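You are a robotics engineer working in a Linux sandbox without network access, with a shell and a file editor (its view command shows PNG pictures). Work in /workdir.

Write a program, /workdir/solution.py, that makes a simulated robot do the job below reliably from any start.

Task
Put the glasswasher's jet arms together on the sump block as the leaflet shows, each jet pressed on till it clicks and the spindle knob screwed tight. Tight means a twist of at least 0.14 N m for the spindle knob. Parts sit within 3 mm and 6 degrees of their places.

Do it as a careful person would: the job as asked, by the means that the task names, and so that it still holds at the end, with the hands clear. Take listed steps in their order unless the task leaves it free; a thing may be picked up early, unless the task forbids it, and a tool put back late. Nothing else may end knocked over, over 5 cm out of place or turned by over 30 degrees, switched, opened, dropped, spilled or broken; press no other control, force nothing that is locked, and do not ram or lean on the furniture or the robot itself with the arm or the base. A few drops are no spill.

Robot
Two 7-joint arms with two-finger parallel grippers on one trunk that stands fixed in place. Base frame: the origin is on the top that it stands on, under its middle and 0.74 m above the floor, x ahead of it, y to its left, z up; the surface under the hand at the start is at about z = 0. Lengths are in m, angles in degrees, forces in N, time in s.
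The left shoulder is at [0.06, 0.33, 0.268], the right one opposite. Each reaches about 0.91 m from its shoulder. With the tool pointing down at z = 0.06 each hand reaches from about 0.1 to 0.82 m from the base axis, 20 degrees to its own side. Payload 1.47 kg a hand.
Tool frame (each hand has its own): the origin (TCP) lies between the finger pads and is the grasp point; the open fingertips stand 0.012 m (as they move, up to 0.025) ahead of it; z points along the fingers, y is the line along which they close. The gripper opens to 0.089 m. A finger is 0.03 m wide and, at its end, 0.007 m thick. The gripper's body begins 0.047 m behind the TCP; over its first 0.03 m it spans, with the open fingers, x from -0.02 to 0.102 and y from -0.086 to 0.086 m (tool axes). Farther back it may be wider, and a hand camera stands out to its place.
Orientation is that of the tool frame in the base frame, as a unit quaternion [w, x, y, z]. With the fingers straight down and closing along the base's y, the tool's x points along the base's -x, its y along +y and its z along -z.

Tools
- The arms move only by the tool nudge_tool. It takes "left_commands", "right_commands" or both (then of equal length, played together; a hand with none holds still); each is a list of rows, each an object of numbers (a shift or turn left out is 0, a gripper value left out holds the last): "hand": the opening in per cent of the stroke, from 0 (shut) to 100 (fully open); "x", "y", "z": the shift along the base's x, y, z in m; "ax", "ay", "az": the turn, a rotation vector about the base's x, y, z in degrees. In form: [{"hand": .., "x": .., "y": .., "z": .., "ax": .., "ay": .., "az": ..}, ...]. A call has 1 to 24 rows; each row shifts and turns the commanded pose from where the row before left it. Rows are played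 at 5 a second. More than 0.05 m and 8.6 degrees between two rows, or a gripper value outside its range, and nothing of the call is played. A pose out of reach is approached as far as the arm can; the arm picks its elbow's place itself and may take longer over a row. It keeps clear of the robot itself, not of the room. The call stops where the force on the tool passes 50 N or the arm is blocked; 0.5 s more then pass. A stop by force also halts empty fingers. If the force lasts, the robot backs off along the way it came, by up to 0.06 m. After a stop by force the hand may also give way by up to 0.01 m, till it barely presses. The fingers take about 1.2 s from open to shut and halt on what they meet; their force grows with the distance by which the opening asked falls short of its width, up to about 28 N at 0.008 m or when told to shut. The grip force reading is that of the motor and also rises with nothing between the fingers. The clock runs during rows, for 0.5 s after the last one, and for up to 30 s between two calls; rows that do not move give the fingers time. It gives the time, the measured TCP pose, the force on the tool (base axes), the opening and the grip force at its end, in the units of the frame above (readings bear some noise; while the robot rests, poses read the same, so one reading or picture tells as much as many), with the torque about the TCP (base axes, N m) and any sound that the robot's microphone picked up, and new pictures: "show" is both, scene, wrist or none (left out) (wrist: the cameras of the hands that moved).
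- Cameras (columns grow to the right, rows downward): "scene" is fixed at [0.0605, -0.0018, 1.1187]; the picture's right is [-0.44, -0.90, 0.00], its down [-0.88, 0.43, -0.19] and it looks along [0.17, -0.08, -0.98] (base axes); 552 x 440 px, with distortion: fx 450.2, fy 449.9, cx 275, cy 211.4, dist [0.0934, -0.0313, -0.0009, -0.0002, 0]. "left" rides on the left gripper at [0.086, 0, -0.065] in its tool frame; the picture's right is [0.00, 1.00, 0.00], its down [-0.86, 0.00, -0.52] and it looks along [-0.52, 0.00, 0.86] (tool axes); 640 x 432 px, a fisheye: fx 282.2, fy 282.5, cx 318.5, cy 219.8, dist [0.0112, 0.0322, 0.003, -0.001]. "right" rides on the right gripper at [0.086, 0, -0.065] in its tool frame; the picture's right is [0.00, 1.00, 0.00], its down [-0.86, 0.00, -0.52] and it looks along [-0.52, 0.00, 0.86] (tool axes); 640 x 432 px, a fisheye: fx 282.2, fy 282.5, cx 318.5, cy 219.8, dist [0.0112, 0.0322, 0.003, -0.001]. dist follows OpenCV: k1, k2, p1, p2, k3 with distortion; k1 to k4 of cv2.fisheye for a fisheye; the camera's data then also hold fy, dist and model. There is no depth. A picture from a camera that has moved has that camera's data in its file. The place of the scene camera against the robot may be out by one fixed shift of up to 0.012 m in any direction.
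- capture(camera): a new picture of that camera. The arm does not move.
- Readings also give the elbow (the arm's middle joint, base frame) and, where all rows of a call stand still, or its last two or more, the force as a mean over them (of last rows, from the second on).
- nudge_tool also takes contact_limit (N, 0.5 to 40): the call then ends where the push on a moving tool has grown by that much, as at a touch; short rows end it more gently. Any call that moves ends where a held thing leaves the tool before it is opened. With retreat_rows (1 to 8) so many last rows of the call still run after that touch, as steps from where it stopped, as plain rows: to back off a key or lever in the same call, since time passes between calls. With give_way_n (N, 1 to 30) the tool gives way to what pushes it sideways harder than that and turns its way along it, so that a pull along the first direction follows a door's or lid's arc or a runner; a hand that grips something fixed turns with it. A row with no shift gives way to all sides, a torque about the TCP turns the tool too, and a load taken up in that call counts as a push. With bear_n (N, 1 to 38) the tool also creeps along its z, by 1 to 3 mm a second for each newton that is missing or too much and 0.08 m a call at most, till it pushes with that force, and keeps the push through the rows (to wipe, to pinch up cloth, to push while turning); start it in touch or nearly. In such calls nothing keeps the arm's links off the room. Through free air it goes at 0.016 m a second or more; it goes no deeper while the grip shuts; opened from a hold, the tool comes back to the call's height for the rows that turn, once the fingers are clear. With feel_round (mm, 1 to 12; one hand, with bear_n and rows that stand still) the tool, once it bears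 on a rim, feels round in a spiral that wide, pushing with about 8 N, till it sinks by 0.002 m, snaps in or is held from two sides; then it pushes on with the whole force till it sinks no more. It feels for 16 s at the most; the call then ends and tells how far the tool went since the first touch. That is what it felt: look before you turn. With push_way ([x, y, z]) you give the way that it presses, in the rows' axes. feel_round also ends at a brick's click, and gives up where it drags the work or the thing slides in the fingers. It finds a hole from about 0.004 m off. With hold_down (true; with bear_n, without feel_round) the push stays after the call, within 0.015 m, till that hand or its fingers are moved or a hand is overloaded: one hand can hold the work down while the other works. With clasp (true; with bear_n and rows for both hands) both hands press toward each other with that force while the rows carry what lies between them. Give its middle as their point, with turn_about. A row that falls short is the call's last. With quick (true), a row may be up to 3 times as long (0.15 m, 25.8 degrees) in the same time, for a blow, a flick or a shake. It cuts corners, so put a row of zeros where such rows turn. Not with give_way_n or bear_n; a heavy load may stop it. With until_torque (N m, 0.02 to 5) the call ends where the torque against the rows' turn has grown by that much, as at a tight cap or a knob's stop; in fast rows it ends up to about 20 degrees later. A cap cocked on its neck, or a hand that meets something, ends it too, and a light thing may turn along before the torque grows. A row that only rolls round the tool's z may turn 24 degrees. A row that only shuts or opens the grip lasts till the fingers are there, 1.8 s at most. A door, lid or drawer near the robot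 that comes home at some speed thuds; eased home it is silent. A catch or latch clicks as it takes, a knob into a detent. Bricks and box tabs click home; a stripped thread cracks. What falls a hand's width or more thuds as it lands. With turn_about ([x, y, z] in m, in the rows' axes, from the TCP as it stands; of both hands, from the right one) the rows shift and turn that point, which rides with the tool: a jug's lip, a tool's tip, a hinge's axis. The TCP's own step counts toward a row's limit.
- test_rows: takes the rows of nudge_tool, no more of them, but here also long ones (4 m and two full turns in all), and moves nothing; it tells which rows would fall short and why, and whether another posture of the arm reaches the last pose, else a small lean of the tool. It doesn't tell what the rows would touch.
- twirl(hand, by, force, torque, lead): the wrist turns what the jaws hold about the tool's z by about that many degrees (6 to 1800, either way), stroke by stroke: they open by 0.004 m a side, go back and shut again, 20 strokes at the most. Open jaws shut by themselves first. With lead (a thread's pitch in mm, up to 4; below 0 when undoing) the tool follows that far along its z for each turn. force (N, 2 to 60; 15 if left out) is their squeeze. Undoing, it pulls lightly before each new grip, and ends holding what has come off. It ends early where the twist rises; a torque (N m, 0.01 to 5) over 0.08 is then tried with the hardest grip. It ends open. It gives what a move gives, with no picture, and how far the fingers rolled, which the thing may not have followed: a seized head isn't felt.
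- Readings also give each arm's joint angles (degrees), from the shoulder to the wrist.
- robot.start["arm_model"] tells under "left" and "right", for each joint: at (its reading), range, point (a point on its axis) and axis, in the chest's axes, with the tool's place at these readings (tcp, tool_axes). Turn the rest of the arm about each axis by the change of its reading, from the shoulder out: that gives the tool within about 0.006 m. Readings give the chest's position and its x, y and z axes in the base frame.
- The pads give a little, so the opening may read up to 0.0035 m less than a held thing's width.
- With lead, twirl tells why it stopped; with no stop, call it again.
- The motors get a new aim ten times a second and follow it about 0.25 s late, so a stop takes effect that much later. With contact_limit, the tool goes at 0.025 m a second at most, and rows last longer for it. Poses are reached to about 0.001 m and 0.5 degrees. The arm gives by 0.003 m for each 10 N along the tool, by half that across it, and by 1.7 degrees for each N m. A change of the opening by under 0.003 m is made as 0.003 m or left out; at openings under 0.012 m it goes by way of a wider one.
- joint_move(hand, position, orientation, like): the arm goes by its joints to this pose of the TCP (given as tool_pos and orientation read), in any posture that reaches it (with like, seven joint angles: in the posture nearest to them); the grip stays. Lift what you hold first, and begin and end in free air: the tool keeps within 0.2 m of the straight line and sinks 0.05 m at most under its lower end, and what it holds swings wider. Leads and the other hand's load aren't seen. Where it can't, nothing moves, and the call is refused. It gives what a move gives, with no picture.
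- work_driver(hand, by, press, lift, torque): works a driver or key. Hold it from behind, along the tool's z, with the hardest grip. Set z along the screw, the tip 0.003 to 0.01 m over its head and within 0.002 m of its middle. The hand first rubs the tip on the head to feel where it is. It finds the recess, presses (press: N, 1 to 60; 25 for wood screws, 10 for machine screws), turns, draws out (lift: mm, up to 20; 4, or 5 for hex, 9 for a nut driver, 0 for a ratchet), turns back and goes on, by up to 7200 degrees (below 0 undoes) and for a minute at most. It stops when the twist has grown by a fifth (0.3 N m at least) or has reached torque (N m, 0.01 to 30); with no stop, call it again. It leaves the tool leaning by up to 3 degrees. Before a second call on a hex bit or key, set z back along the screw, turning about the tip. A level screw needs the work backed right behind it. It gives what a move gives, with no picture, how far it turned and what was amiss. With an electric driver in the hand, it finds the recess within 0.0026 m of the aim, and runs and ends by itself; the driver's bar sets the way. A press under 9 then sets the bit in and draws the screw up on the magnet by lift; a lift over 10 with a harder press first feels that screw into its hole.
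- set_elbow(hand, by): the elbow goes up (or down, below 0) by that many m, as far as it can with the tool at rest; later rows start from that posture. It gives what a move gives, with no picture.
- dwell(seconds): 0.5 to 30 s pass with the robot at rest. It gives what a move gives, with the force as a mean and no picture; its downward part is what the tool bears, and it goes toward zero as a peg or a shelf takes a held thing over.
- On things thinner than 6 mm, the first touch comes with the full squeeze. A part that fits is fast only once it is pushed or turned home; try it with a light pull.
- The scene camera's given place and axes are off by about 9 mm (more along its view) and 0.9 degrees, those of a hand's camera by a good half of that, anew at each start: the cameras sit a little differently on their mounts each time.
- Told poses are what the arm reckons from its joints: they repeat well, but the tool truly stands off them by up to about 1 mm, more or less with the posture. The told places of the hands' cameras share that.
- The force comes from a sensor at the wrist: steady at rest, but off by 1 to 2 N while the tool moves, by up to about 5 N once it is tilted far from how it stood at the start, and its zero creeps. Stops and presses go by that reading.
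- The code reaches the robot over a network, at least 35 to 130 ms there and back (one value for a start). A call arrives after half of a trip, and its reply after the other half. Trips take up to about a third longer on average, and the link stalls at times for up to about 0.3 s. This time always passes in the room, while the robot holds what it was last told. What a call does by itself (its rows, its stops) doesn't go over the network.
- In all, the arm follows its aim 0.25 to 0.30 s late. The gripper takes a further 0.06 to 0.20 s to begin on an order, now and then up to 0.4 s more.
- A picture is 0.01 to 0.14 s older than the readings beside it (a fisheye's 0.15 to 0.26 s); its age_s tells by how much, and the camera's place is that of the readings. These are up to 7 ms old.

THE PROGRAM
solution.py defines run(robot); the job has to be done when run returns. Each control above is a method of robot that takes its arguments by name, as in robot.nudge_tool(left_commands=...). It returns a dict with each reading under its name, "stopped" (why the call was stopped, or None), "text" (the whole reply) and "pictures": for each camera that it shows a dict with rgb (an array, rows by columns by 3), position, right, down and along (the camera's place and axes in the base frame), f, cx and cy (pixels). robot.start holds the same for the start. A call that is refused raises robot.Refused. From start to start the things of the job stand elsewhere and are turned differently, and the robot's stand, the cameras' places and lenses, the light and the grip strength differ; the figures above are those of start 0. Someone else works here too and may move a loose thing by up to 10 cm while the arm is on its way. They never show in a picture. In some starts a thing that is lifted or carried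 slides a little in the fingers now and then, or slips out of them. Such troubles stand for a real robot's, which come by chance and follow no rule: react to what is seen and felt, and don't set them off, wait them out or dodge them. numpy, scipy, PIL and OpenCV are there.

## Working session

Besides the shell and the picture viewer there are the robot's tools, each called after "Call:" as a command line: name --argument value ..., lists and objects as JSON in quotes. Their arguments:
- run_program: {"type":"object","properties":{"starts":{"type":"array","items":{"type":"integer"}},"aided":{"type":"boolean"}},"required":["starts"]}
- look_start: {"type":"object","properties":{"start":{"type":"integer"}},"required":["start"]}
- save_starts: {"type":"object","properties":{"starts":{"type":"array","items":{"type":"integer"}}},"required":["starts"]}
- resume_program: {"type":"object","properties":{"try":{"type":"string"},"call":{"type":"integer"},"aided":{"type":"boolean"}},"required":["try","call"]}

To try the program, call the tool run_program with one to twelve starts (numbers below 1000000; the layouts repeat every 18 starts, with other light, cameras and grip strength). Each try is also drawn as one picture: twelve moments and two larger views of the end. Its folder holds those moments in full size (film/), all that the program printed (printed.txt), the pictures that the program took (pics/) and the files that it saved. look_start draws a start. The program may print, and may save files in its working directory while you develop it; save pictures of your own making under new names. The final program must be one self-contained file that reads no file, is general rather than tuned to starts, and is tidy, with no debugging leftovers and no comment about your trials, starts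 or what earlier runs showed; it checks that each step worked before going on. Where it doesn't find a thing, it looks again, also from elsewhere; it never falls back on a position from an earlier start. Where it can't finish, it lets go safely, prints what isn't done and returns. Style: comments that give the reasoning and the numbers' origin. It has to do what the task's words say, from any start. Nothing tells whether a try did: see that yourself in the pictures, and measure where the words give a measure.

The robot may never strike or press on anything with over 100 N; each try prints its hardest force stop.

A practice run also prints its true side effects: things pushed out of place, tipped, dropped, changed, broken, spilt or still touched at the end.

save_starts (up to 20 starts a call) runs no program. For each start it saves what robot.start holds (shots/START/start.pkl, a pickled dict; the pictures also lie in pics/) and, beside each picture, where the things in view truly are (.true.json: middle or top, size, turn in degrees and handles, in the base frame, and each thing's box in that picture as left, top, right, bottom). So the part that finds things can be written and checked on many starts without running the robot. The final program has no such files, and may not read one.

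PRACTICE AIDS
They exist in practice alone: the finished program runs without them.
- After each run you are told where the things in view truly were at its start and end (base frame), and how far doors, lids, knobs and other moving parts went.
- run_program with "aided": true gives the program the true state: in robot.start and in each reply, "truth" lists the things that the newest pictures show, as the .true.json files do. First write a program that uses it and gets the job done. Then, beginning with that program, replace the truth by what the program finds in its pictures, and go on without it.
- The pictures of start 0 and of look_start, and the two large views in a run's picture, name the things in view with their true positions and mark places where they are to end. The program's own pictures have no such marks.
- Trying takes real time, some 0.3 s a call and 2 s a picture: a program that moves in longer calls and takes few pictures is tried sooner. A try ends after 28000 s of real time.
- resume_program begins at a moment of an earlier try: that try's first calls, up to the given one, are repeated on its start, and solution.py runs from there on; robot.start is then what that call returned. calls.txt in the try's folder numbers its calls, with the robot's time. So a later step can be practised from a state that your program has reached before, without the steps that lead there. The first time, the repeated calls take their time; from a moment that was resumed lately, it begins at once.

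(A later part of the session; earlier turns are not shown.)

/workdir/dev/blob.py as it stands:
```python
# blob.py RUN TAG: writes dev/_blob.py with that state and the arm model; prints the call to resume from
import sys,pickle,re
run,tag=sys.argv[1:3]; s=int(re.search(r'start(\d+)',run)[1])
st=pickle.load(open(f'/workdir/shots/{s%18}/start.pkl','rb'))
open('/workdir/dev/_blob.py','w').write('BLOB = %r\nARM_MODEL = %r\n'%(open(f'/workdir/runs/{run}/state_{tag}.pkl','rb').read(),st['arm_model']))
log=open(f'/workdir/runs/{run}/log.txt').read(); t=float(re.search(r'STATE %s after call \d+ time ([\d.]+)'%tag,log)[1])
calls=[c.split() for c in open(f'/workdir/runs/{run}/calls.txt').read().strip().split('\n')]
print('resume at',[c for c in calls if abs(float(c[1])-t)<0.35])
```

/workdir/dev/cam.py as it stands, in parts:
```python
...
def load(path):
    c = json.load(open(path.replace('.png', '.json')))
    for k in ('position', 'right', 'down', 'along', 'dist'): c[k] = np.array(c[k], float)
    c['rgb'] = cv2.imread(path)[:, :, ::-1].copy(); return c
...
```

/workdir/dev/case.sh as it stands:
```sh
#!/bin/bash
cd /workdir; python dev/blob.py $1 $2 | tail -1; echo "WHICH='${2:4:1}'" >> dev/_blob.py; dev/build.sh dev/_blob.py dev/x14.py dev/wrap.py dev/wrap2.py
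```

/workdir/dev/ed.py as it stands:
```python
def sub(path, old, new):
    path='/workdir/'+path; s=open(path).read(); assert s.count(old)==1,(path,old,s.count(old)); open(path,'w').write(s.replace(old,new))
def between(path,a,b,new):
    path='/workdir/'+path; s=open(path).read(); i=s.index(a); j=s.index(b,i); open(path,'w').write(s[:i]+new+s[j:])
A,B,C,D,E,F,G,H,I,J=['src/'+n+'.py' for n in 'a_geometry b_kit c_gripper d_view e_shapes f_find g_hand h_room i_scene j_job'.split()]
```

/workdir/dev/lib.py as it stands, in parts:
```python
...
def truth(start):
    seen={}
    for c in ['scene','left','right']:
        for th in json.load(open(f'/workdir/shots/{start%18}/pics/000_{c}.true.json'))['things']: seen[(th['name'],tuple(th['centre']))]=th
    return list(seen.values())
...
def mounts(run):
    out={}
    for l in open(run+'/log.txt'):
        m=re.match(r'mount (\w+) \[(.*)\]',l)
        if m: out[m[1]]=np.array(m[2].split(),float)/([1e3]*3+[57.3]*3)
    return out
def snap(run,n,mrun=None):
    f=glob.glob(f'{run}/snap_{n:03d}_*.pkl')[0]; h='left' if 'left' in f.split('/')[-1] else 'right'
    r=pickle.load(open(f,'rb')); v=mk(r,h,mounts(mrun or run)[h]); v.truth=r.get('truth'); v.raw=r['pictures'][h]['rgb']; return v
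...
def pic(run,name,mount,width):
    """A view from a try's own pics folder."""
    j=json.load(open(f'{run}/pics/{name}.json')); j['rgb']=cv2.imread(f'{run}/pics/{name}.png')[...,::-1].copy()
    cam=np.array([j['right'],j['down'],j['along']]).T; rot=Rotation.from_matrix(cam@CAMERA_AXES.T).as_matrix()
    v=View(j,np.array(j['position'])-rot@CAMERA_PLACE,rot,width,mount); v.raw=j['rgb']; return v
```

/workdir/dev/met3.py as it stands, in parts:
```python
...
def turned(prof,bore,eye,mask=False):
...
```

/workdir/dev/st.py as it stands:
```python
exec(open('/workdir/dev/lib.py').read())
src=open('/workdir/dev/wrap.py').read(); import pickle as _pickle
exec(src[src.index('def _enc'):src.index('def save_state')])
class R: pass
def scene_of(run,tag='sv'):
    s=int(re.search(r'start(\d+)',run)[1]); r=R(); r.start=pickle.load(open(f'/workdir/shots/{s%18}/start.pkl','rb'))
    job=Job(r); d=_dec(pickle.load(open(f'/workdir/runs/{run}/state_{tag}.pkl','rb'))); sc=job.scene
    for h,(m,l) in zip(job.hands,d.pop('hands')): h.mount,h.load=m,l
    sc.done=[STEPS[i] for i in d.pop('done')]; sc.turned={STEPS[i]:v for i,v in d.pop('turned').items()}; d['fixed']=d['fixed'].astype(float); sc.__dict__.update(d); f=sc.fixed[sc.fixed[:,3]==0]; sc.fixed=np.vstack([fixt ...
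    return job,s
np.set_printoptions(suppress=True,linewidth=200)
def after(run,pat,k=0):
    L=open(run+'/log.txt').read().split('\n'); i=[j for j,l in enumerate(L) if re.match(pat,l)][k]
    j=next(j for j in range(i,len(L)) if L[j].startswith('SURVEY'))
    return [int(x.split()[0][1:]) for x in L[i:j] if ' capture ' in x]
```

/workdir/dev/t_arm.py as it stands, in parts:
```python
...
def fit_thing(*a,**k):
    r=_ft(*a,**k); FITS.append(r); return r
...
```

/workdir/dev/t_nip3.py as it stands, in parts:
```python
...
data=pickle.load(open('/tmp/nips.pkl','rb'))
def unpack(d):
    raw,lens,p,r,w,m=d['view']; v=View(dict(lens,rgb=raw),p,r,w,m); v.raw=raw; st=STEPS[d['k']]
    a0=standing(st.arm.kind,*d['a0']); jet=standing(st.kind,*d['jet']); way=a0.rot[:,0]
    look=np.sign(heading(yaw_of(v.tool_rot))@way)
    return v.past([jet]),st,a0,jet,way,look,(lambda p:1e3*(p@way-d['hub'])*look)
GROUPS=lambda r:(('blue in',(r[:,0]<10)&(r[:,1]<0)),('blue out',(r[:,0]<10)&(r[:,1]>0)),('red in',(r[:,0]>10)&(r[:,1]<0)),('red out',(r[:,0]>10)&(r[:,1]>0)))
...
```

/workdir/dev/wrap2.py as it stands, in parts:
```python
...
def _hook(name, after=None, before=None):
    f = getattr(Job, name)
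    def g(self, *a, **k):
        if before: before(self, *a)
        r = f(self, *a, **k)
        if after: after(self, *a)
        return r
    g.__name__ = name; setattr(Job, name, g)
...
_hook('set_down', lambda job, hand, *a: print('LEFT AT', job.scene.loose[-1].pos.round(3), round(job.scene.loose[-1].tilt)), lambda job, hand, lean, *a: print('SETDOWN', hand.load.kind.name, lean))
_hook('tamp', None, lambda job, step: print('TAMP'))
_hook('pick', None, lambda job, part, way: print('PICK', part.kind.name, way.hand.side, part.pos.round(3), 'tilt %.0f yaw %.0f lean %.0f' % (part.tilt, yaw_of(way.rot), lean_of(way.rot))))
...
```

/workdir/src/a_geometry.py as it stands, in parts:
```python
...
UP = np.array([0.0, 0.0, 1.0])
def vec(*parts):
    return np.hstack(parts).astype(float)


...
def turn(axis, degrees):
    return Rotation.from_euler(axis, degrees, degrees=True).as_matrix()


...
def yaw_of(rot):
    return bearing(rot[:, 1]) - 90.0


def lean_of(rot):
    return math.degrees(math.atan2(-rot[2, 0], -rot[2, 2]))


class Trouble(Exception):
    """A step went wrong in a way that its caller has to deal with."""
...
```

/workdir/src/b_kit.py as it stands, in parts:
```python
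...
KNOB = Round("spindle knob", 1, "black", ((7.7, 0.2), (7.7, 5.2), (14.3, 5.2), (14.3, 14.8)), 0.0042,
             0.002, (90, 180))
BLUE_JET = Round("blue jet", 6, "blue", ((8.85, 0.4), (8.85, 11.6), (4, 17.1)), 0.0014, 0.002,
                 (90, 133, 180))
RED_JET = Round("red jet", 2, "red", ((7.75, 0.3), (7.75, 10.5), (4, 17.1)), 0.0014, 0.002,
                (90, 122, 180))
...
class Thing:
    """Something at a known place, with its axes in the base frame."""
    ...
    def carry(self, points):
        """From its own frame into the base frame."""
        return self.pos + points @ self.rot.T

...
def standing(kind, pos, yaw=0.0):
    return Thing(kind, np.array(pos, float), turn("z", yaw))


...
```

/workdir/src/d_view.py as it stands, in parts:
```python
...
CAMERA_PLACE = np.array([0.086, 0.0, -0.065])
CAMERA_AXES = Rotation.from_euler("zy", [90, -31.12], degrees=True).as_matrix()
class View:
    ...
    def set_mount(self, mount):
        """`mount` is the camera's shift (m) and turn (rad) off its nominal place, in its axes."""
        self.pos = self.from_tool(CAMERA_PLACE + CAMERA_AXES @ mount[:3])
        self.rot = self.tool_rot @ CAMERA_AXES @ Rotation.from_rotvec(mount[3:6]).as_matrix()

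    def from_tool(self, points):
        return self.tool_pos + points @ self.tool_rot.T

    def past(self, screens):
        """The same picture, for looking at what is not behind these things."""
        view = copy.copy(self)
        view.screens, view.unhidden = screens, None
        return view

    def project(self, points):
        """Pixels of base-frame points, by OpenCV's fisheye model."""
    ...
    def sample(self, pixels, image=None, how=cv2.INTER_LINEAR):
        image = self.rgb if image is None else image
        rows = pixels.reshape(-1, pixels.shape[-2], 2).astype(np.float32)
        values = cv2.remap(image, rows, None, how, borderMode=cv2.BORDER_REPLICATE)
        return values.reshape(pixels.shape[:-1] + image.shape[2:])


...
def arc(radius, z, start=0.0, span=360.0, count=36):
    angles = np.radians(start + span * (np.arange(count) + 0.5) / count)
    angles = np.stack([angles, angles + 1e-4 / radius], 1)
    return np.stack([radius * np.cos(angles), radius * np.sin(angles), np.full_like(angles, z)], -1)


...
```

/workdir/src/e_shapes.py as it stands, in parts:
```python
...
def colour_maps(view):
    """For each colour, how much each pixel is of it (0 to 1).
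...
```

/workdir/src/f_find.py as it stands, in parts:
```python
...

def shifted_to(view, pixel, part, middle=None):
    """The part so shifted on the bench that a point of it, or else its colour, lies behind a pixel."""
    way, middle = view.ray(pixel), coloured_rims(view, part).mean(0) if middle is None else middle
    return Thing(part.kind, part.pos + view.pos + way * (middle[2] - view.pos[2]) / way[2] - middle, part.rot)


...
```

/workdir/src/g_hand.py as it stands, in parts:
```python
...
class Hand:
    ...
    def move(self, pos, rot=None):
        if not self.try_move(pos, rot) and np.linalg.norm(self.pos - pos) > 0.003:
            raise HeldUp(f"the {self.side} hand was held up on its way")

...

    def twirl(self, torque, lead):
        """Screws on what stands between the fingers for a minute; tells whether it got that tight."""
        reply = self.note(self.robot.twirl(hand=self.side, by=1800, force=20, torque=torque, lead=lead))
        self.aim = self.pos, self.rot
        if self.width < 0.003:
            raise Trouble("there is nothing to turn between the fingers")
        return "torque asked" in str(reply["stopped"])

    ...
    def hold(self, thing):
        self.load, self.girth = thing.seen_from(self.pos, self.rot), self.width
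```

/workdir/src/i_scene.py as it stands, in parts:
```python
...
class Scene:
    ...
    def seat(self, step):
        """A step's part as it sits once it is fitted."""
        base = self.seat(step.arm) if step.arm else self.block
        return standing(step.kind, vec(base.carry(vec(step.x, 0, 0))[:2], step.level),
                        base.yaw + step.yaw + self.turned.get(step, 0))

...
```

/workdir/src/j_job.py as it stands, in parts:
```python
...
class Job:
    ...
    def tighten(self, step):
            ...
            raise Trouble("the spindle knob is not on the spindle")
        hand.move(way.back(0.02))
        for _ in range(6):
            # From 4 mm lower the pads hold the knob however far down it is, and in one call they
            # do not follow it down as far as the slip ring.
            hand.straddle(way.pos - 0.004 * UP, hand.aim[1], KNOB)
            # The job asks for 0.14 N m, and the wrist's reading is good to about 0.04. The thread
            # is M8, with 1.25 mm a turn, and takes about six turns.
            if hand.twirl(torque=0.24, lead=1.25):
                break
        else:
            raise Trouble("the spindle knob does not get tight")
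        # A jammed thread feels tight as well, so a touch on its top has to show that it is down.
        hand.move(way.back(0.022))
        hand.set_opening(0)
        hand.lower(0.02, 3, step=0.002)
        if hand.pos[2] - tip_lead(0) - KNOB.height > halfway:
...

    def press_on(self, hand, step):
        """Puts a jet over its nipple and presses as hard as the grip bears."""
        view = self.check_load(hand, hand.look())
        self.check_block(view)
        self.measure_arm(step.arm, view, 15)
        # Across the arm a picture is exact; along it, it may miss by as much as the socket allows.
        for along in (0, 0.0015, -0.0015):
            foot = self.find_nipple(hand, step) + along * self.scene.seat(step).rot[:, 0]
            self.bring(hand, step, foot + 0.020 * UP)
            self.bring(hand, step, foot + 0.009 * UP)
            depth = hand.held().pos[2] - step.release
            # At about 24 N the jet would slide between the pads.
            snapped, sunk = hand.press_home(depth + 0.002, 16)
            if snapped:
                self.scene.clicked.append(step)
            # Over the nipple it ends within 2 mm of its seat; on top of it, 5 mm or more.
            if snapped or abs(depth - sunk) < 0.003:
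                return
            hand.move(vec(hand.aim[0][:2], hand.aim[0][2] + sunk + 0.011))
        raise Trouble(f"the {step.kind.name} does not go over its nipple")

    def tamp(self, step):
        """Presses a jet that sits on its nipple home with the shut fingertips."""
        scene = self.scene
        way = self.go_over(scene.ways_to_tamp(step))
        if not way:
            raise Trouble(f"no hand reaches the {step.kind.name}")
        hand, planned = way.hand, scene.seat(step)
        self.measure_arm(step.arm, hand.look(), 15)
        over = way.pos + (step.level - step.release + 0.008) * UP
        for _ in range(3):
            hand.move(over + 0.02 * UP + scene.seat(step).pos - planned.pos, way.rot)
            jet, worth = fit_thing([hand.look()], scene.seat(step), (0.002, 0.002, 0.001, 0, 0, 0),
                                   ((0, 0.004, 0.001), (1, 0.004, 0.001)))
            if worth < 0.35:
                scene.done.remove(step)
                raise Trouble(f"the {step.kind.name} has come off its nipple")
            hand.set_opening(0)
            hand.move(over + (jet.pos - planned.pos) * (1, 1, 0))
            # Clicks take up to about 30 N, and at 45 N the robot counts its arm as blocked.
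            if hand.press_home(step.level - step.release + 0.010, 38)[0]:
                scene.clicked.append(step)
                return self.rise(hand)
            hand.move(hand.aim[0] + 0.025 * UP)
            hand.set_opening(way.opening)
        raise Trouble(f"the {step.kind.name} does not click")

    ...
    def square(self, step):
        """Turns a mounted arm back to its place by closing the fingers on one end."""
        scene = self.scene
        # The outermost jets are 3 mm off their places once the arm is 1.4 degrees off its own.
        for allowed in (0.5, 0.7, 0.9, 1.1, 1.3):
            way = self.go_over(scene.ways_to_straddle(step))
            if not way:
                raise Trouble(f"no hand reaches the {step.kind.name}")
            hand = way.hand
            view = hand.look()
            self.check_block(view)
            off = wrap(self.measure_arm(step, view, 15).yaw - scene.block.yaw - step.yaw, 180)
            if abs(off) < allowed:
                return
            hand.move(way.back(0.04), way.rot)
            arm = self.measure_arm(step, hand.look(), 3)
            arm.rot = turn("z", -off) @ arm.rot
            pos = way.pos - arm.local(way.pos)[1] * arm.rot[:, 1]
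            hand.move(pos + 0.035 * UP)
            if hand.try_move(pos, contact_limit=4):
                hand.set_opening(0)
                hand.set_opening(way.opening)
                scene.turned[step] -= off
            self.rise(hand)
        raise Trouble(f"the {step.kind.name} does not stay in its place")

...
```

```bash
cd /workdir && cat > dev/t_tmp.py <<'E'
exec(open('/workdir/dev/st.py').read())
run='runs/057_start158'; m=mounts(run)['right']; v=snap(run,713)
for f in sorted(glob.glob(run+'/pics/*_right.json')):
    j=json.load(open(f))
    if np.linalg.norm(np.array(j['position'])-v.from_tool(CAMERA_PLACE))<0.003:
        u=pic(run,f.split('/')[-1][:-5],m,0.0159); print(f,(u.tool_pos-v.tool_pos)*1e3,Rotation.from_matrix(u.tool_rot@v.tool_rot.T).as_rotvec(degrees=True),np.abs(u.raw.astype(int)-v.raw).mean())
print(CAMERA_PLACE,CAMERA_AXES, m*([1e3]*3+[57.3]*3))
E
python dev/t_tmp.py
```

```text
runs/057_start158/pics/767_right.json [ 1.0083621  -0.72820777 -1.04032434] [0.00924395 0.04846919 0.05367385] 0.0
[ 0.086  0.    -0.065] [[ 0.         -0.85608673 -0.51683219]
 [ 1.          0.         -0.        ]
 [ 0.         -0.51683219  0.85608673]] [  3.841   4.084 -11.979   0.504  -0.147   0.791]
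```

```bash
cd /workdir && cat > dev/t_tilt.py <<'E'
exec(open('/workdir/dev/t_nip3.py').read().split("if sys.argv[0]")[0])
rows=[]
for i,d in enumerate(data):
    v,st,a0,jet,way,look,e=unpack(d); v=v.past([])
    T=Rotation.from_rotvec(math.copysign(st.arm.kind.play,st.x)*a0.rot[:,1],degrees=True).as_matrix()
    held=Thing(st.kind,jet.pos,T@jet.rot); axes=turn('z',yaw_of(v.tool_rot)); out=[]
    for pre in (0,14,-14):
        R=Rotation.from_rotvec(pre*axes[:,1],degrees=True).as_matrix(); piv=held.carry(0.006*UP)
        h=Thing(st.kind,piv+R@(held.pos-piv),R@held.rot)
        c,w=fit_thing([v],h,(0.002,0.0004,0,0,8,0),((0,0.004,0.001),(4,20,4)),axes)
        out+=[Rotation.from_matrix(c.rot@held.rot.T).as_rotvec(degrees=True)@axes[:,1],w]
    rows.append((d['k'],look*np.sign(st.x),i,lean_of(v.tool_rot),*out))
r=np.array(rows)
for name,sel in GROUPS(r):
    print(name,sel.sum(),'mean',r[sel,4:].mean(0).round(2),'sd',r[sel,4:].std(0).round(2))
for q in r:
    if np.abs(q[[4,6,8]]).max()>5: print(q.round(1),data[int(q[2])]['run'][14:])
E
time python dev/t_tilt.py | cut -c1-130 | head -60
cat > dev/t_tamp.py <<'E'
exec(open('/workdir/dev/st.py').read())
rows=[]
for run in sorted(glob.glob('/workdir/runs/0[2-5]*')):
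    if not glob.glob(run+'/log.txt'): continue
    for l in open(run+'/log.txt'):
        m=re.match(r'  #(\d+) capture',l)
        if m: n=int(m[1])
        m=re.match(r'FIT tamp (.*?) d\[(.*?)\] r\[(.*?)\] at \[(.*?)\] yaw (\S+) worth (\S+)',l)
        if m:
            kind=RED_JET if 'red' in m[1] else BLUE_JET; jet=standing(kind,np.array(m[4].split(),float)/1e3)
            try: v=snap(run,n)
            except Exception: continue
            tr=v.truth['things'] if isinstance(v.truth,dict) else v.truth or []
            d=min([np.linalg.norm(np.array(t['centre'])-jet.middle) for t in tr if t['name']==kind.name] or [9])
            col=v.sample(v.project(jet.carry(arc(0.004,kind.height/2)[:,0])),colour_maps(v)[kind.colour]).mean()
            rows.append((kind is RED_JET,float(m[6]),col,d*1e3,int(run[14:17]),n))
r=np.array(rows); ok=r[:,3]<7
for red in (0,1):
    s=ok&(r[:,0]==red); print('red' if red else 'blue',s.sum(),'worth',np.sort(r[s,1])[:5].round(2),'colour',np.sort(r[s,2])[:5].round(2))
print(r[~ok].round(2))
m=mounts('runs/057_start158')['right']
for n in ('573','585','598','658','671'):
    v=pic('runs/056_start158',n+'_right',m,0.0268); v.tool_pos=v.tool_pos-vec(0.001,-0.0007,-0.001); v.set_mount(m)
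    jet,w=fit_thing([v],standing(RED_JET,(0.225,-0.167,0.1308)),(0.002,0.002,0.001,0,0,0),((0,0.004,0.001),(1,0.004,0.001)))
    print(n,jet.pos.round(4),round(w,2),v.sample(v.project(jet.carry(arc(0.004,RED_JET.height/2)[:,0])),colour_maps(v)['red']).mean().round(2))
E
python dev/t_tamp.py
```

```text
blue in 83 mean [-0.92  0.74  0.54  0.65 -1.82  0.68] sd [0.75 0.05 5.88 0.07 2.14 0.05]
blue out 169 mean [-1.06  0.73 -0.43  0.65 -2.25  0.67] sd [2.64 0.05 4.16 0.07 2.42 0.06]
red in 41 mean [-1.31  0.7  -0.67  0.69 -2.47  0.65] sd [0.67 0.03 2.85 0.04 3.11 0.05]
red out 43 mean [-0.87  0.7   1.19  0.66 -1.35  0.66] sd [1.84 0.04 5.39 0.08 3.18 0.05]
[ 7.   1.   4.  -3.7 31.2  0.6 13.   0.4 -5.5  0.4] 020_start57
[ 9.   1.  31.   4.1 -0.3  0.8 14.   0.6 -1.3  0.6] 030_start68
[13.   1.  49.   7.7 -0.8  0.7 12.2  0.6 -0.7  0.7] 030_start70
[  4.    1.   50.   -3.9  -3.6   0.5  -3.2   0.5 -17.9   0.5] 030_start72
[ 5.  -1.  51.   4.1 -1.6  0.7 -1.9  0.6 -5.1  0.6] 030_start72
[ 6.   1.  52.  -3.6 -4.9  0.6 -3.4  0.5 -5.1  0.6] 030_start72
[ 9.  -1.  63.   3.9 -0.6  0.7 38.6  0.6 -0.4  0.7] 030_start73
[13.   1.  65.   8.  -2.3  0.8 11.2  0.6 -2.3  0.7] 030_start73
[ 8.  -1.  78.   3.6 -0.4  0.8 13.2  0.4 -0.6  0.7] 030_start78
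[13.   1.  98.  14.8 -1.8  0.7  9.1  0.5 -1.7  0.6] 030_start85
[  4.    1.  107.    4.1  -0.9   0.7  15.1   0.5  -2.1   0.6] 032_start100
[  7.   -1.  118.   11.7   0.5   0.7  22.    0.5  -0.7   0.6] 032_start101
[  8.   -1.  119.   18.8   0.7   0.6   0.6   0.6 -13.9   0.5] 032_start101
[  8.    1.  143.   -3.8  -1.4   0.7  25.3   0.5  -1.4   0.7] 032_start106
[ 13.    1.  146.    7.5  -1.4   0.6  14.    0.6 -15.8   0.5] 032_start106
[  9.    1.  152.    4.2  -2.2   0.7  14.2   0.5  -6.8   0.5] 032_start93
[ 13.    1.  176.    7.7  -2.6   0.6  12.6   0.5  -2.8   0.7] 032_start99
[  4.    1.  177.   -3.9  -2.3   0.7  -3.    0.6 -15.6   0.5] 036_start115
[  7.    1.  189.   -3.8  -4.8   0.7  -5.    0.7  -8.    0.6] 036_start116
[  7.    1.  190.   -3.6  -0.2   0.5  20.6   0.4 -13.6   0.6] 036_start116
[ 12.   -1.  201.   15.4  -1.2   0.7  10.8   0.6  -1.5   0.6] 036_start117
[  6.    1.  221.   -3.5  -1.5   0.7  -1.8   0.6 -15.3   0.6] 036_start120
[ 12.   -1.  234.   15.3   0.6   0.6  12.5   0.6 -15.7   0.5] 036_start121
[ 12.   -1.  235.   15.5  -0.8   0.6  -0.8   0.6 -16.3   0.6] 036_start121
[ 13.    1.  253.   -7.3   9.1   0.7   9.    0.7   9.3   0.6] 036_start123
[  4.    1.  263.   -3.8  -2.    0.7  20.3   0.4  -2.4   0.7] 050_start143
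[  7.   -1.  266.    3.8  -2.5   0.7  -2.1   0.6 -14.1   0.5] 050_start143
[ 13.    1.  270.    0.6  -2.6   0.6  20.2   0.4  -9.    0.5] 050_start143
[  7.    1.  307.   -3.6  -4.6   0.7   8.8   0.4  -3.5   0.6] 050_start148
[  8.   -1.  308.    4.   -1.    0.7  20.    0.5  -1.4   0.7] 050_start148
[  9.    1.  309.    4.4  -1.1   0.8  13.1   0.6  -2.8   0.6] 050_start148
[  9.   -1.  325.    3.8   0.1   0.6  15.    0.5  -1.6   0.7] 057_start151
blue 135 worth [0.57 0.59 0.64 0.65 0.65] colour [0.96 0.96 0.97 0.97 0.97]
red 51 worth [0.6  0.67 0.67 0.68 0.68] colour [0.75 0.77 0.77 0.78 0.78]
[[   0.      0.78    0.99 9000.     29.    151.  ]
 [   0.      0.74    1.   9000.     29.    364.  ]]
573 [ 0.2245 -0.1667  0.1297] 0.39 0.0
585 [ 0.2237 -0.1656  0.1283] 0.44 0.0
598 [ 0.2232 -0.1654  0.1268] 0.51 0.0
658 [ 0.2236 -0.1653  0.1278] 0.49 0.0
671 [ 0.2235 -0.1659  0.1275] 0.48 0.0
real	0m41.035s
user	0m40.123s
sys	0m0.450s
```

```bash
cd /workdir && grep -h -A1 '#[0-9]* twirl' runs/050*/log.txt | cut -c1-330 | head -8; grep -h '#[0-9]* twirl' runs/0[35]*/log.txt | grep -o ' w[0-9.]* g[0-9]*' | sort | uniq -c | tr '\n' ';'; grep -h 'FIT tighten' runs/0[35]*/log.txt | awk '{print $NF}' | sort | head -3; sed -n '/def ways_to_set_down/,/^    def plans/p' src/i_scene.py
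```

```text
  #730 twirl r {'by': 1800, 'force': 20, 'torque': 0.24, 'lead': 1.25} -> [325.0, -167.6, 168.4] F[0.1, 0.2, 1.2] T[-0.04, 0.01, 0.03] w42.3 g0 t904  {'fingers rolled': 1100.0, 'strokes': 7}
     TEXT ['fingers rolled: 1100.0', 'strokes: 7']
--
  #732 twirl r {'by': 1800, 'force': 20, 'torque': 0.24, 'lead': 1.25} -> [325.2, -167.7, 167.8] F[0.6, 0.2, 1.1] T[-0.03, 0.08, 0.04] w43.1 g0 t967  {'fingers rolled': 900.0, 'strokes': 6}
     TEXT ['fingers rolled: 900.0', 'strokes: 6']
--
  #734 twirl r {'by': 1800, 'force': 20, 'torque': 0.24, 'lead': 1.25} -> [324.9, -166.9, 171.3] F[0.2, 0.6, 1.2] T[-0.08, 0.01, 0.05] w42.3 g0 t993 the twist at the wrist rose to the torque asked for {'fingers rolled': 132.0, 'strokes': 3}
     TEXT ['fingers rolled: 132.0', 'strokes: 3', 'stopped: the twist at the wrist rose to the torque asked for']
      6  w0.0 g23;      1  w15.7 g28;      1  w24.4 g0;      4  w24.9 g0;      4  w41.9 g0;     12  w42.0 g0;      3  w42.1 g0;      9  w42.2 g0;      7  w42.3 g0;     15  w42.4 g0;      8  w42.5 g0;      1  w42.6 g0;      2  w42.7 g0;     10  w42.8 g0;     10  w42.9 g0;      3  w43.1 g0;      9  w43.2 g0;      2  w43.3 g0;      1  w43.5 g0;      1  w43.6 g0;      4  w43.7 g0;0.63
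0.66
0.66
    def ways_to_set_down(self, hand, lean, holds):
        """Ways to free places where the load can be righted or taken with one of the `holds`."""
        load, kind, obstacles = hand.load, hand.load.kind, self.obstacles(hand)
        low = obstacles[obstacles[:, 2] < 0.2]
        places = np.mgrid[0.12:0.6:0.03, -0.6:0.6:0.03, 0:1].reshape(3, -1).T
        room = np.array([(np.hypot(*(low[:, :2] - place[:2]).T) - low[:, 3]).min() for place in places])
        # The jet arms will sweep 0.14 m round the spindle; a hand needs 5 cm more to come down.
        room = np.minimum(room, np.linalg.norm(places - self.block.pos, axis=1) - 0.15)
        effort = strain(hand, places) + np.min([strain(taker, places, lean) for taker, lean in holds], 0)
        for index in np.argsort(0.2 * effort - np.minimum(room, 0.08))[:60]:
            place = places[index]
            if room[index] < kind.radius + 0.015 or covers(self.leaflet, place):
                continue
            poses = [(*landing_pose(load, hand.width, place, yaw, lean), 0) for yaw in range(0, 360, 15)]
            for way in approaches(hand, poses, hand.width + 0.011, obstacles, 0.006):
                part = settled(Thing(kind, place, way.rot @ load.rot))
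                onward = ((ways for _, ways, _ in self.plans_to_right(part)) if part.fallen
                          else (self.ways_to_pick(part, *hold) for hold in holds))
                if clearance(obstacles, way.pos, way.rot, load_box(load)) > 0.02 and any(map(any, onward)):
                    yield way
                    break

    def in_the_way(self, step):
        """Loose parts that no hand could come down on once this step's arm is on the spindle."""
        seat = self.seat(step)
        # The arm turns a few degrees as it is worked on, and its jets stand on top of it.
        arm = [surface(standing(step.kind, seat.pos + rise * UP, seat.yaw + turned))
               for turned in (-8, 0, 8) for rise in (0, 0.012)]
        return [part for part in self.loose if part.kind is not step.kind
                and apart(part.pos, seat.pos) < 0.25
                and not any(any(self.ways_to_pick(part, hand, lean, arm))
                            for lean in LEANS[:3] for hand in self.hands)]
```

```bash
cd /workdir && grep '#[0-9]* twirl' runs/0[35]*/log.txt | grep ' w24\.\| w15\.\| w0\.0' | sed 's/{.by.*1.25}//' | cut -c1-220
```

```text
runs/030_start70/log.txt:  #824 twirl r  -> [324.9, -166.8, 178.5] F[0.6, 0.3, 0.9] T[-0.01, 0.06, -0.03] w15.7 g28 t975 the grip shut on nothing {'fingers rolled': 200.0, 'strokes': 2}
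runs/030_start70/log.txt:  #825 twirl r  -> [325.1, -167.0, 177.2] F[0.6, -0.2, 0.5] T[0.04, 0.07, -0.03] w24.4 g0 t1036  {'fingers rolled': 1080.0, 'strokes': 7}
runs/030_start70/log.txt:  #826 twirl r  -> [325.4, -167.0, 177.4] F[0.8, 0.2, 0.2] T[-0.02, 0.1, -0.03] w24.9 g0 t1096  {'fingers rolled': 900.0, 'strokes': 6}
runs/030_start70/log.txt:  #827 twirl r  -> [325.2, -167.7, 176.9] F[0.6, 0.3, 0.4] T[-0.04, 0.06, -0.03] w24.9 g0 t1166  {'fingers rolled': 1080.0, 'strokes': 7}
runs/030_start70/log.txt:  #828 twirl r  -> [325.1, -167.6, 176.8] F[0.4, 0.0, 0.1] T[0.0, 0.03, -0.03] w24.9 g0 t1226  {'fingers rolled': 900.0, 'strokes': 6}
runs/030_start70/log.txt:  #829 twirl r  -> [325.7, -166.7, 176.4] F[1.1, 0.4, 1.8] T[-0.05, 0.05, -0.04] w24.9 g0 t1286  {'fingers rolled': 900.0, 'strokes': 6}
runs/030_start76/log.txt:  #728 twirl l  -> [331.2, -214.9, 181.8] F[0.0, 0.8, 0.3] T[-0.12, 0.0, 0.0] w0.0 g23 t833 the grip shut on nothing {'heard': 'thud', 'fingers rolled': 170.0, 'strokes': 2}
runs/030_start76/log.txt:  #729 twirl l  -> [331.2, -214.9, 181.9] F[0.0, 0.8, 0.3] T[-0.11, 0.01, 0.0] w0.0 g23 t836 the jaws are shut, and hold nothing {'fingers rolled': 0.0, 'strokes': 0}
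runs/030_start76/log.txt:  #730 twirl l  -> [331.2, -214.9, 181.8] F[0.1, 1.0, 0.3] T[-0.13, 0.01, 0.0] w0.0 g23 t838 the jaws are shut, and hold nothing {'fingers rolled': 0.0, 'strokes': 0}
runs/030_start76/log.txt:  #731 twirl l  -> [331.2, -214.9, 181.9] F[0.0, 0.9, 0.3] T[-0.13, 0.0, 0.0] w0.0 g23 t840 the jaws are shut, and hold nothing {'fingers rolled': 0.0, 'strokes': 0}
runs/030_start76/log.txt:  #732 twirl l  -> [331.2, -214.9, 181.9] F[0.1, 0.9, 0.2] T[-0.13, 0.01, 0.0] w0.0 g23 t842 the jaws are shut, and hold nothing {'fingers rolled': 0.0, 'strokes': 0}
runs/030_start76/log.txt:  #733 twirl l  -> [331.2, -214.9, 181.8] F[0.1, 0.9, 0.3] T[-0.11, 0.01, -0.01] w0.0 g23 t844 the jaws are shut, and hold nothing {'fingers rolled': 0.0, 'strokes': 0}
```

```bash
cd /workdir && python - <<'E'
exec(open('/workdir/dev/ed.py').read())
sub(G,'''    def twirl(self, torque, lead):
        """Screws on what stands between the fingers for a minute; tells whether it got that tight."""''','''    def twirl(self, kind, torque, lead):
        """Screws on the part between the fingers for a minute; tells whether it got that tight."""''')
sub(G,'''        if self.width < 0.003:
            raise Trouble("there is nothing to turn between the fingers")
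''','''        # The fingers end a little wider than what they have turned.
        if self.width < 2 * kind.radius:
            raise Trouble(f"the {kind.name} is not between the fingers")
''')
sub(J,'hand.twirl(torque=0.24, lead=1.25)','hand.twirl(KNOB, torque=0.24, lead=1.25)')
sub(J,'''    def press_on(self, hand, step):''','''    def has_tipped(self, hand):
        """Whether a push has turned the load between the pads. Its tilt is seen to about 2 degrees."""
        held = hand.held()
        seen = fit_thing([hand.look()], held, (0.002, 0.0004, 0, 0, 8, 0), ((0, 0.004, 0.001), (4, 20, 4)),
                         turn("z", yaw_of(hand.rot)))[0]
        if seen.rot[:, 2] @ held.rot[:, 2] > math.cos(math.radians(8)):
            return False
        hand.hold(seen)
        return True

    def press_on(self, hand, step):''')
sub(J,'''            if snapped:
                self.scene.clicked.append(step)
            # Over the nipple it ends within 2 mm of its seat; on top of it, 5 mm or more.
            if snapped or abs(depth - sunk) < 0.003:
                return
            hand.move(vec(hand.aim[0][:2], hand.aim[0][2] + sunk + 0.011))
''','''            if snapped:
                return self.scene.clicked.append(step)
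            # Over the nipple it ends within 2 mm of its seat and on top of it 5 mm or more, unless
            # it has tipped off the nipple's rim.
            tipped = self.has_tipped(hand)
            if abs(depth - sunk) < 0.003 and not tipped:
                return
            hand.move(vec(hand.aim[0][:2], hand.aim[0][2] + sunk + 0.011))
            if tipped:
                raise Trouble(f"the {step.kind.name} has tipped in the fingers")
''')
sub(J,'''            jet, worth = fit_thing([hand.look()], scene.seat(step), (0.002, 0.002, 0.001, 0, 0, 0),
                                   ((0, 0.004, 0.001), (1, 0.004, 0.001)))
            if worth < 0.35:
''','''            view = hand.look()
            jet, worth = fit_thing([view], scene.seat(step), (0.002, 0.002, 0.001, 0, 0, 0),
                                   ((0, 0.004, 0.001), (1, 0.004, 0.001)))
            # A bare nipple and the arm's end have much the same edges as a jet, but not its colour.
            if worth < 0.35 or not has_colour(view, jet):
''')
sub(F,'''def shifted_to(view''','''def has_colour(view, part):
    core = part.carry(arc(part.kind.radius / 2, part.kind.height / 2)[:, 0])
    return view.sample(view.project(core), colour_maps(view)[part.kind.colour]).mean() > 0.4


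def shifted_to(view''')
s=open('dev/wrap2.py').read()
s=s.replace("_hook('tamp'","_hook('has_tipped', None, lambda job, hand: print('TIPCHECK'))\n_hook('tamp'")
open('dev/wrap2.py','w').write(s)
E
sed -i 's/                return self.scene.clicked.append(step)/                self.scene.clicked.append(step)\n                return/' src/j_job.py
dev/build.sh dev/wrap.py dev/wrap2.py; awk 'length>110' src/*.py; python dev/blob.py 057_start158 11; grep -n '^STEP\|TAMP\|Trouble' runs/057_start158/log.txt | tail -12; cat dev/x17.py | head -30
```

```text
2416 solution.py
resume at [['553', '692.7', 's', 'nudge_tool']]
639:STEP 9 blue jet -0.12
685:TAMP
709:STEP 10 spacer 0
741:STEP 11 rinse arm 0
769:STEP 12 red jet 0.1
846:Trouble: the red jet does not go over its nipple.
898:STEP 12 red jet 0.1
943:STEP 13 red jet -0.1
988:STEP 14 slip ring 0
1019:STEP 15 spindle knob 0
1090:STEP square wash arm
1114:STEP square rinse arm

def run(robot):
    # survey, then shift the parts that stand nearest to a base or the mast
    job = Job(robot); sc = job.scene
    job.survey()
    posts = [h.arm.shoulder for h in job.hands] + [np.zeros(3)]
    near = [p for p in sc.loose if min(apart(p.pos, q) for q in posts) < 0.105]
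    for part in near:
        step = [s for s in STEPS if s.kind is part.kind][-1]; where = part.pos
        print('STEP 99', part.kind.name, part.pos.round(3))
        def shift(step):
            holds = sc.holds_for(step)
            for _ in range(3):
                p = [p for p in sc.parts(step.kind) if apart(p.pos, where) < 0.02]
                if not p: return
                job.follow(sc.plans_to_shift(p[0]), holds)
            if [p for p in sc.parts(step.kind) if apart(p.pos, where) < 0.02]: raise Trouble('still there')
        print('SHIFTED', job.insist(shift, step))
    job.retire()
```

```bash
cd /workdir && sed -n 783,846p runs/057_start158/log.txt | grep -v "rows': '1 '" | sed 's/ T\[[^]]*\]//; s/{.rows.: //' | cut -c1-150
```

```text
  #563 nudge r '1  hand=0'} -> [288.1, -543.6, 27.0] F[0.5, 0.2, 0.1] w15.6 g28 t703  
  #564 nudge r '7 z+262.7'} -> [287.7, -543.4, 290.3] F[0.4, 0.2, -0.1] w15.6 g28 t705  
  #565 joint r {'position': [0.446, -0.168, 0.29]} -> [446.2, -168.3, 289.8] F[0.2, 0.0, -0.2] w15.6 g28 t708  
  #568 capture right
FIT check_load red jet d[-2.   0.1  0. ] r[0. 0. 0.] at [ 444.9 -168.5  263. ] yaw -180.2 worth 0.56 
FIT rival red jet d[ 1.2 -0.  -2.6] r[0. 0. 0.] at [ 441.7 -168.3  260.4] yaw -180.2 worth 0.68 
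FIT measure_block block d[0.7 0.7 0. ] r[0.  0.  0.1] at [ 325.7 -166.8    0. ] yaw -90.0 worth 0.99 
FIT measure_arm rinse arm d[0.8 0.8 0. ] r[0.  0.  0.4] at [ 325.8 -166.7  117. ] yaw 0.4 worth 0.74 
  #570 nudge r '3 x-31.9 y+0.8 z-108.4 ax-0.1 az-0.2'} -> [414.5, -167.2, 182.2] F[0.2, 0.2, -0.4] w15.6 g28 t711  
  #572 capture right
FIT check_load red jet d[0.1 0.1 0. ] r[0. 0. 0.] at [ 413.  -167.4  155.3] yaw -180.2 worth 0.53 
FIT rival red jet d[ 3.6 -0.1 -2.9] r[0. 0. 0.] at [ 409.5 -167.3  152.4] yaw -180.2 worth 0.68 
FIT measure_arm rinse arm d[0.8 0.2 0. ] r[ 0.   0.  -0.2] at [ 325.8 -167.3  117. ] yaw 0.2 worth 0.75 
FIT find_nipple rinse arm d[0.1 0.8 0. ] r[0. 0. 0.] at [ 325.4 -166.5  117. ] yaw 0.2 worth 0.76 
  #573 nudge r '1 x+12.5 y+0.7 z-4'} -> [426.7, -167.0, 177.8] F[0.2, 0.1, -0.3] w15.6 g28 t713  
  #574 nudge r '1 z-11'} -> [426.9, -166.9, 166.9] F[0.2, 0.2, 0.0] w15.6 g28 t714  
  #576 nudge r {'contact_limit': 3, 'rows': '15 z-22.2'} -> [427.3, -166.2, 158.9] F[-0.1, 0.4, 1.5] w15.6 g27 t717 row 8: TOUCH 
  #577 nudge r '1 x-0.8 y-0.3 z-3'} -> [427.0, -167.0, 158.0] F[0.7, 0.6, 3.5] w15.6 g28 t718  
  #578 nudge r '1 x-0.9 y-0.4 z-3'} -> [427.1, -166.4, 156.7] F[0.6, 0.4, 6.5] w15.6 g28 t719  
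  #579 nudge r '1 x-0.7 y-0.3 z-3'} -> [427.1, -166.5, 155.7] F[1.0, 0.5, 9.7] w15.6 g28 t719  
  #580 nudge r '1 x-0.8 y-0.3 z-3'} -> [427.2, -166.2, 154.9] F[-1.1, 0.4, 14.3] w15.6 g28 t720  
  #581 nudge r '1 x-0.9 y-0.4 z-3'} -> [427.1, -166.4, 154.2] F[-0.8, 0.3, 18.0] w15.6 g28 t721  
  #582 nudge r '1 x+4.1 y+1.7 z+12.3'} -> [427.3, -166.4, 157.4] F[-0.8, 0.3, 3.6] w15.6 g28 t722  
  #583 nudge r '1 z+23.9'} -> [427.0, -165.7, 179.4] F[0.4, 0.3, -0.4] w15.6 g27 t724  
  #585 nudge r '1 x-12.9 y-0.8 z+1.5 ax+0.1'} -> [413.9, -166.8, 181.1] F[0.5, 0.3, -0.4] w15.6 g29 t725  
  #587 capture right
FIT check_load red jet d[0.1 0.  0. ] r[0. 0. 0.] at [ 412.5 -166.9  154.4] yaw -180.2 worth 0.51 
FIT rival red jet d[ 3.6 -0.2 -3. ] r[0. 0. 0.] at [ 409.  -166.8  151.4] yaw -180.2 worth 0.71 
FIT measure_arm rinse arm d[ 0.4 -0.1  0. ] r[0.  0.  0.4] at [ 325.4 -167.7  117. ] yaw 0.5 worth 0.77 
FIT find_nipple rinse arm d[0.3 0.9 0. ] r[0. 0. 0.] at [ 324.9 -166.8  117. ] yaw 0.5 worth 0.78 
  #588 nudge r '1 x+13.5 y+1.4 z-4'} -> [428.1, -165.5, 177.1] F[0.2, 0.3, -0.4] w15.6 g28 t727  
  #589 nudge r '1 z-11'} -> [428.1, -165.1, 166.2] F[0.6, 0.2, -0.2] w15.6 g28 t727  
  #591 nudge r {'contact_limit': 3, 'rows': '15 z-21.5'} -> [427.3, -165.0, 158.9] F[0.1, 0.3, 1.5] w15.6 g28 t730 row 8: TOUCH 
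  #592 nudge r '1 x-0.8 y-0.3 z-3'} -> [427.6, -164.9, 157.5] F[-0.9, 0.3, 4.2] w15.6 g28 t732  
  #593 nudge r '1 x-0.7 y-0.3 z-3'} -> [427.3, -165.0, 156.3] F[-1.3, 0.4, 7.7] w15.6 g28 t732  
  #594 nudge r '1 x-0.7 y-0.3 z-3'} -> [427.5, -164.8, 155.4] F[-0.9, 0.2, 10.6] w15.6 g28 t733  
  #595 nudge r '1 x-0.9 y-0.4 z-3'} -> [427.3, -165.0, 154.6] F[-1.6, 0.6, 14.8] w15.6 g28 t734  
  #596 nudge r '1 x-0.9 y-0.4 z-3'} -> [427.3, -164.9, 154.1] F[-1.2, 0.6, 18.1] w15.6 g28 t735  
  #597 nudge r '1 x+4 y+1.7 z+12.2'} -> [427.4, -164.9, 157.2] F[-0.9, 0.3, 4.0] w15.6 g29 t736  
  #598 nudge r '1 z+23.2'} -> [427.3, -165.1, 178.3] F[0.1, 0.4, -0.6] w15.6 g28 t736  
  #600 nudge r '1 x-12.8 y-1.3 z+2.3 ax+0.1'} -> [415.1, -166.6, 181.2] F[0.5, 0.3, -0.4] w15.6 g28 t738  
  #602 capture right
FIT check_load red jet d[ 0. -0.  0.] r[0. 0. 0.] at [ 413.7 -166.9  154.4] yaw -180.2 worth 0.51 
FIT rival red jet d[ 3.5 -0.2 -2.9] r[0. 0. 0.] at [ 410.2 -166.7  151.5] yaw -180.2 worth 0.71 
FIT measure_arm rinse arm d[ 0.3 -0.4  0. ] r[0.  0.  0.4] at [ 325.3 -167.9  117. ] yaw 0.9 worth 0.78 
FIT find_nipple rinse arm d[0.2 1.  0. ] r[0. 0. 0.] at [ 325.  -166.9  117. ] yaw 0.9 worth 0.79 
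  #603 nudge r '1 x+10.5 y+1.2 z-4 ax-0.1'} -> [425.8, -164.9, 177.2] F[0.3, 0.4, -0.3] w15.6 g28 t740  
  #604 nudge r '1 z-11'} -> [425.4, -165.5, 166.5] F[0.1, 0.4, 0.2] w15.6 g28 t740  
  #606 nudge r {'contact_limit': 3, 'rows': '15 z-21.8'} -> [426.1, -165.2, 159.0] F[-0.1, 0.2, 1.5] w15.6 g28 t743 row 8: TOUCH 
  #607 nudge r '1 x-0.8 y-0.3 z-3'} -> [426.0, -164.9, 158.0] F[0.7, 0.2, 3.6] w15.6 g28 t744  
  #608 nudge r '1 x-0.8 y-0.3 z-3'} -> [426.3, -165.2, 157.0] F[0.8, 0.4, 6.4] w15.6 g28 t745  
  #609 nudge r '1 x-0.8 y-0.3 z-3'} -> [425.9, -165.1, 155.8] F[0.8, 0.5, 10.1] w15.6 g28 t746  
  #610 nudge r '1 x-0.7 y-0.3 z-3'} -> [426.0, -164.8, 155.2] F[1.0, 0.4, 13.9] w15.6 g28 t747  
  #611 nudge r '1 x-1 y-0.4 z-3'} -> [425.8, -165.1, 154.4] F[-0.7, 0.3, 17.8] w15.6 g28 t748  
  #612 nudge r '1 x+4.2 y+1.7 z+12.4'} -> [426.3, -164.8, 157.7] F[-0.6, 0.3, 3.6] w15.6 g28 t748  
  #613 nudge r '1 z+22.9'} -> [424.6, -165.3, 179.2] F[0.3, 0.1, 0.0] w15.6 g28 t749  
Trouble: the red jet does not go over its nipple.
```

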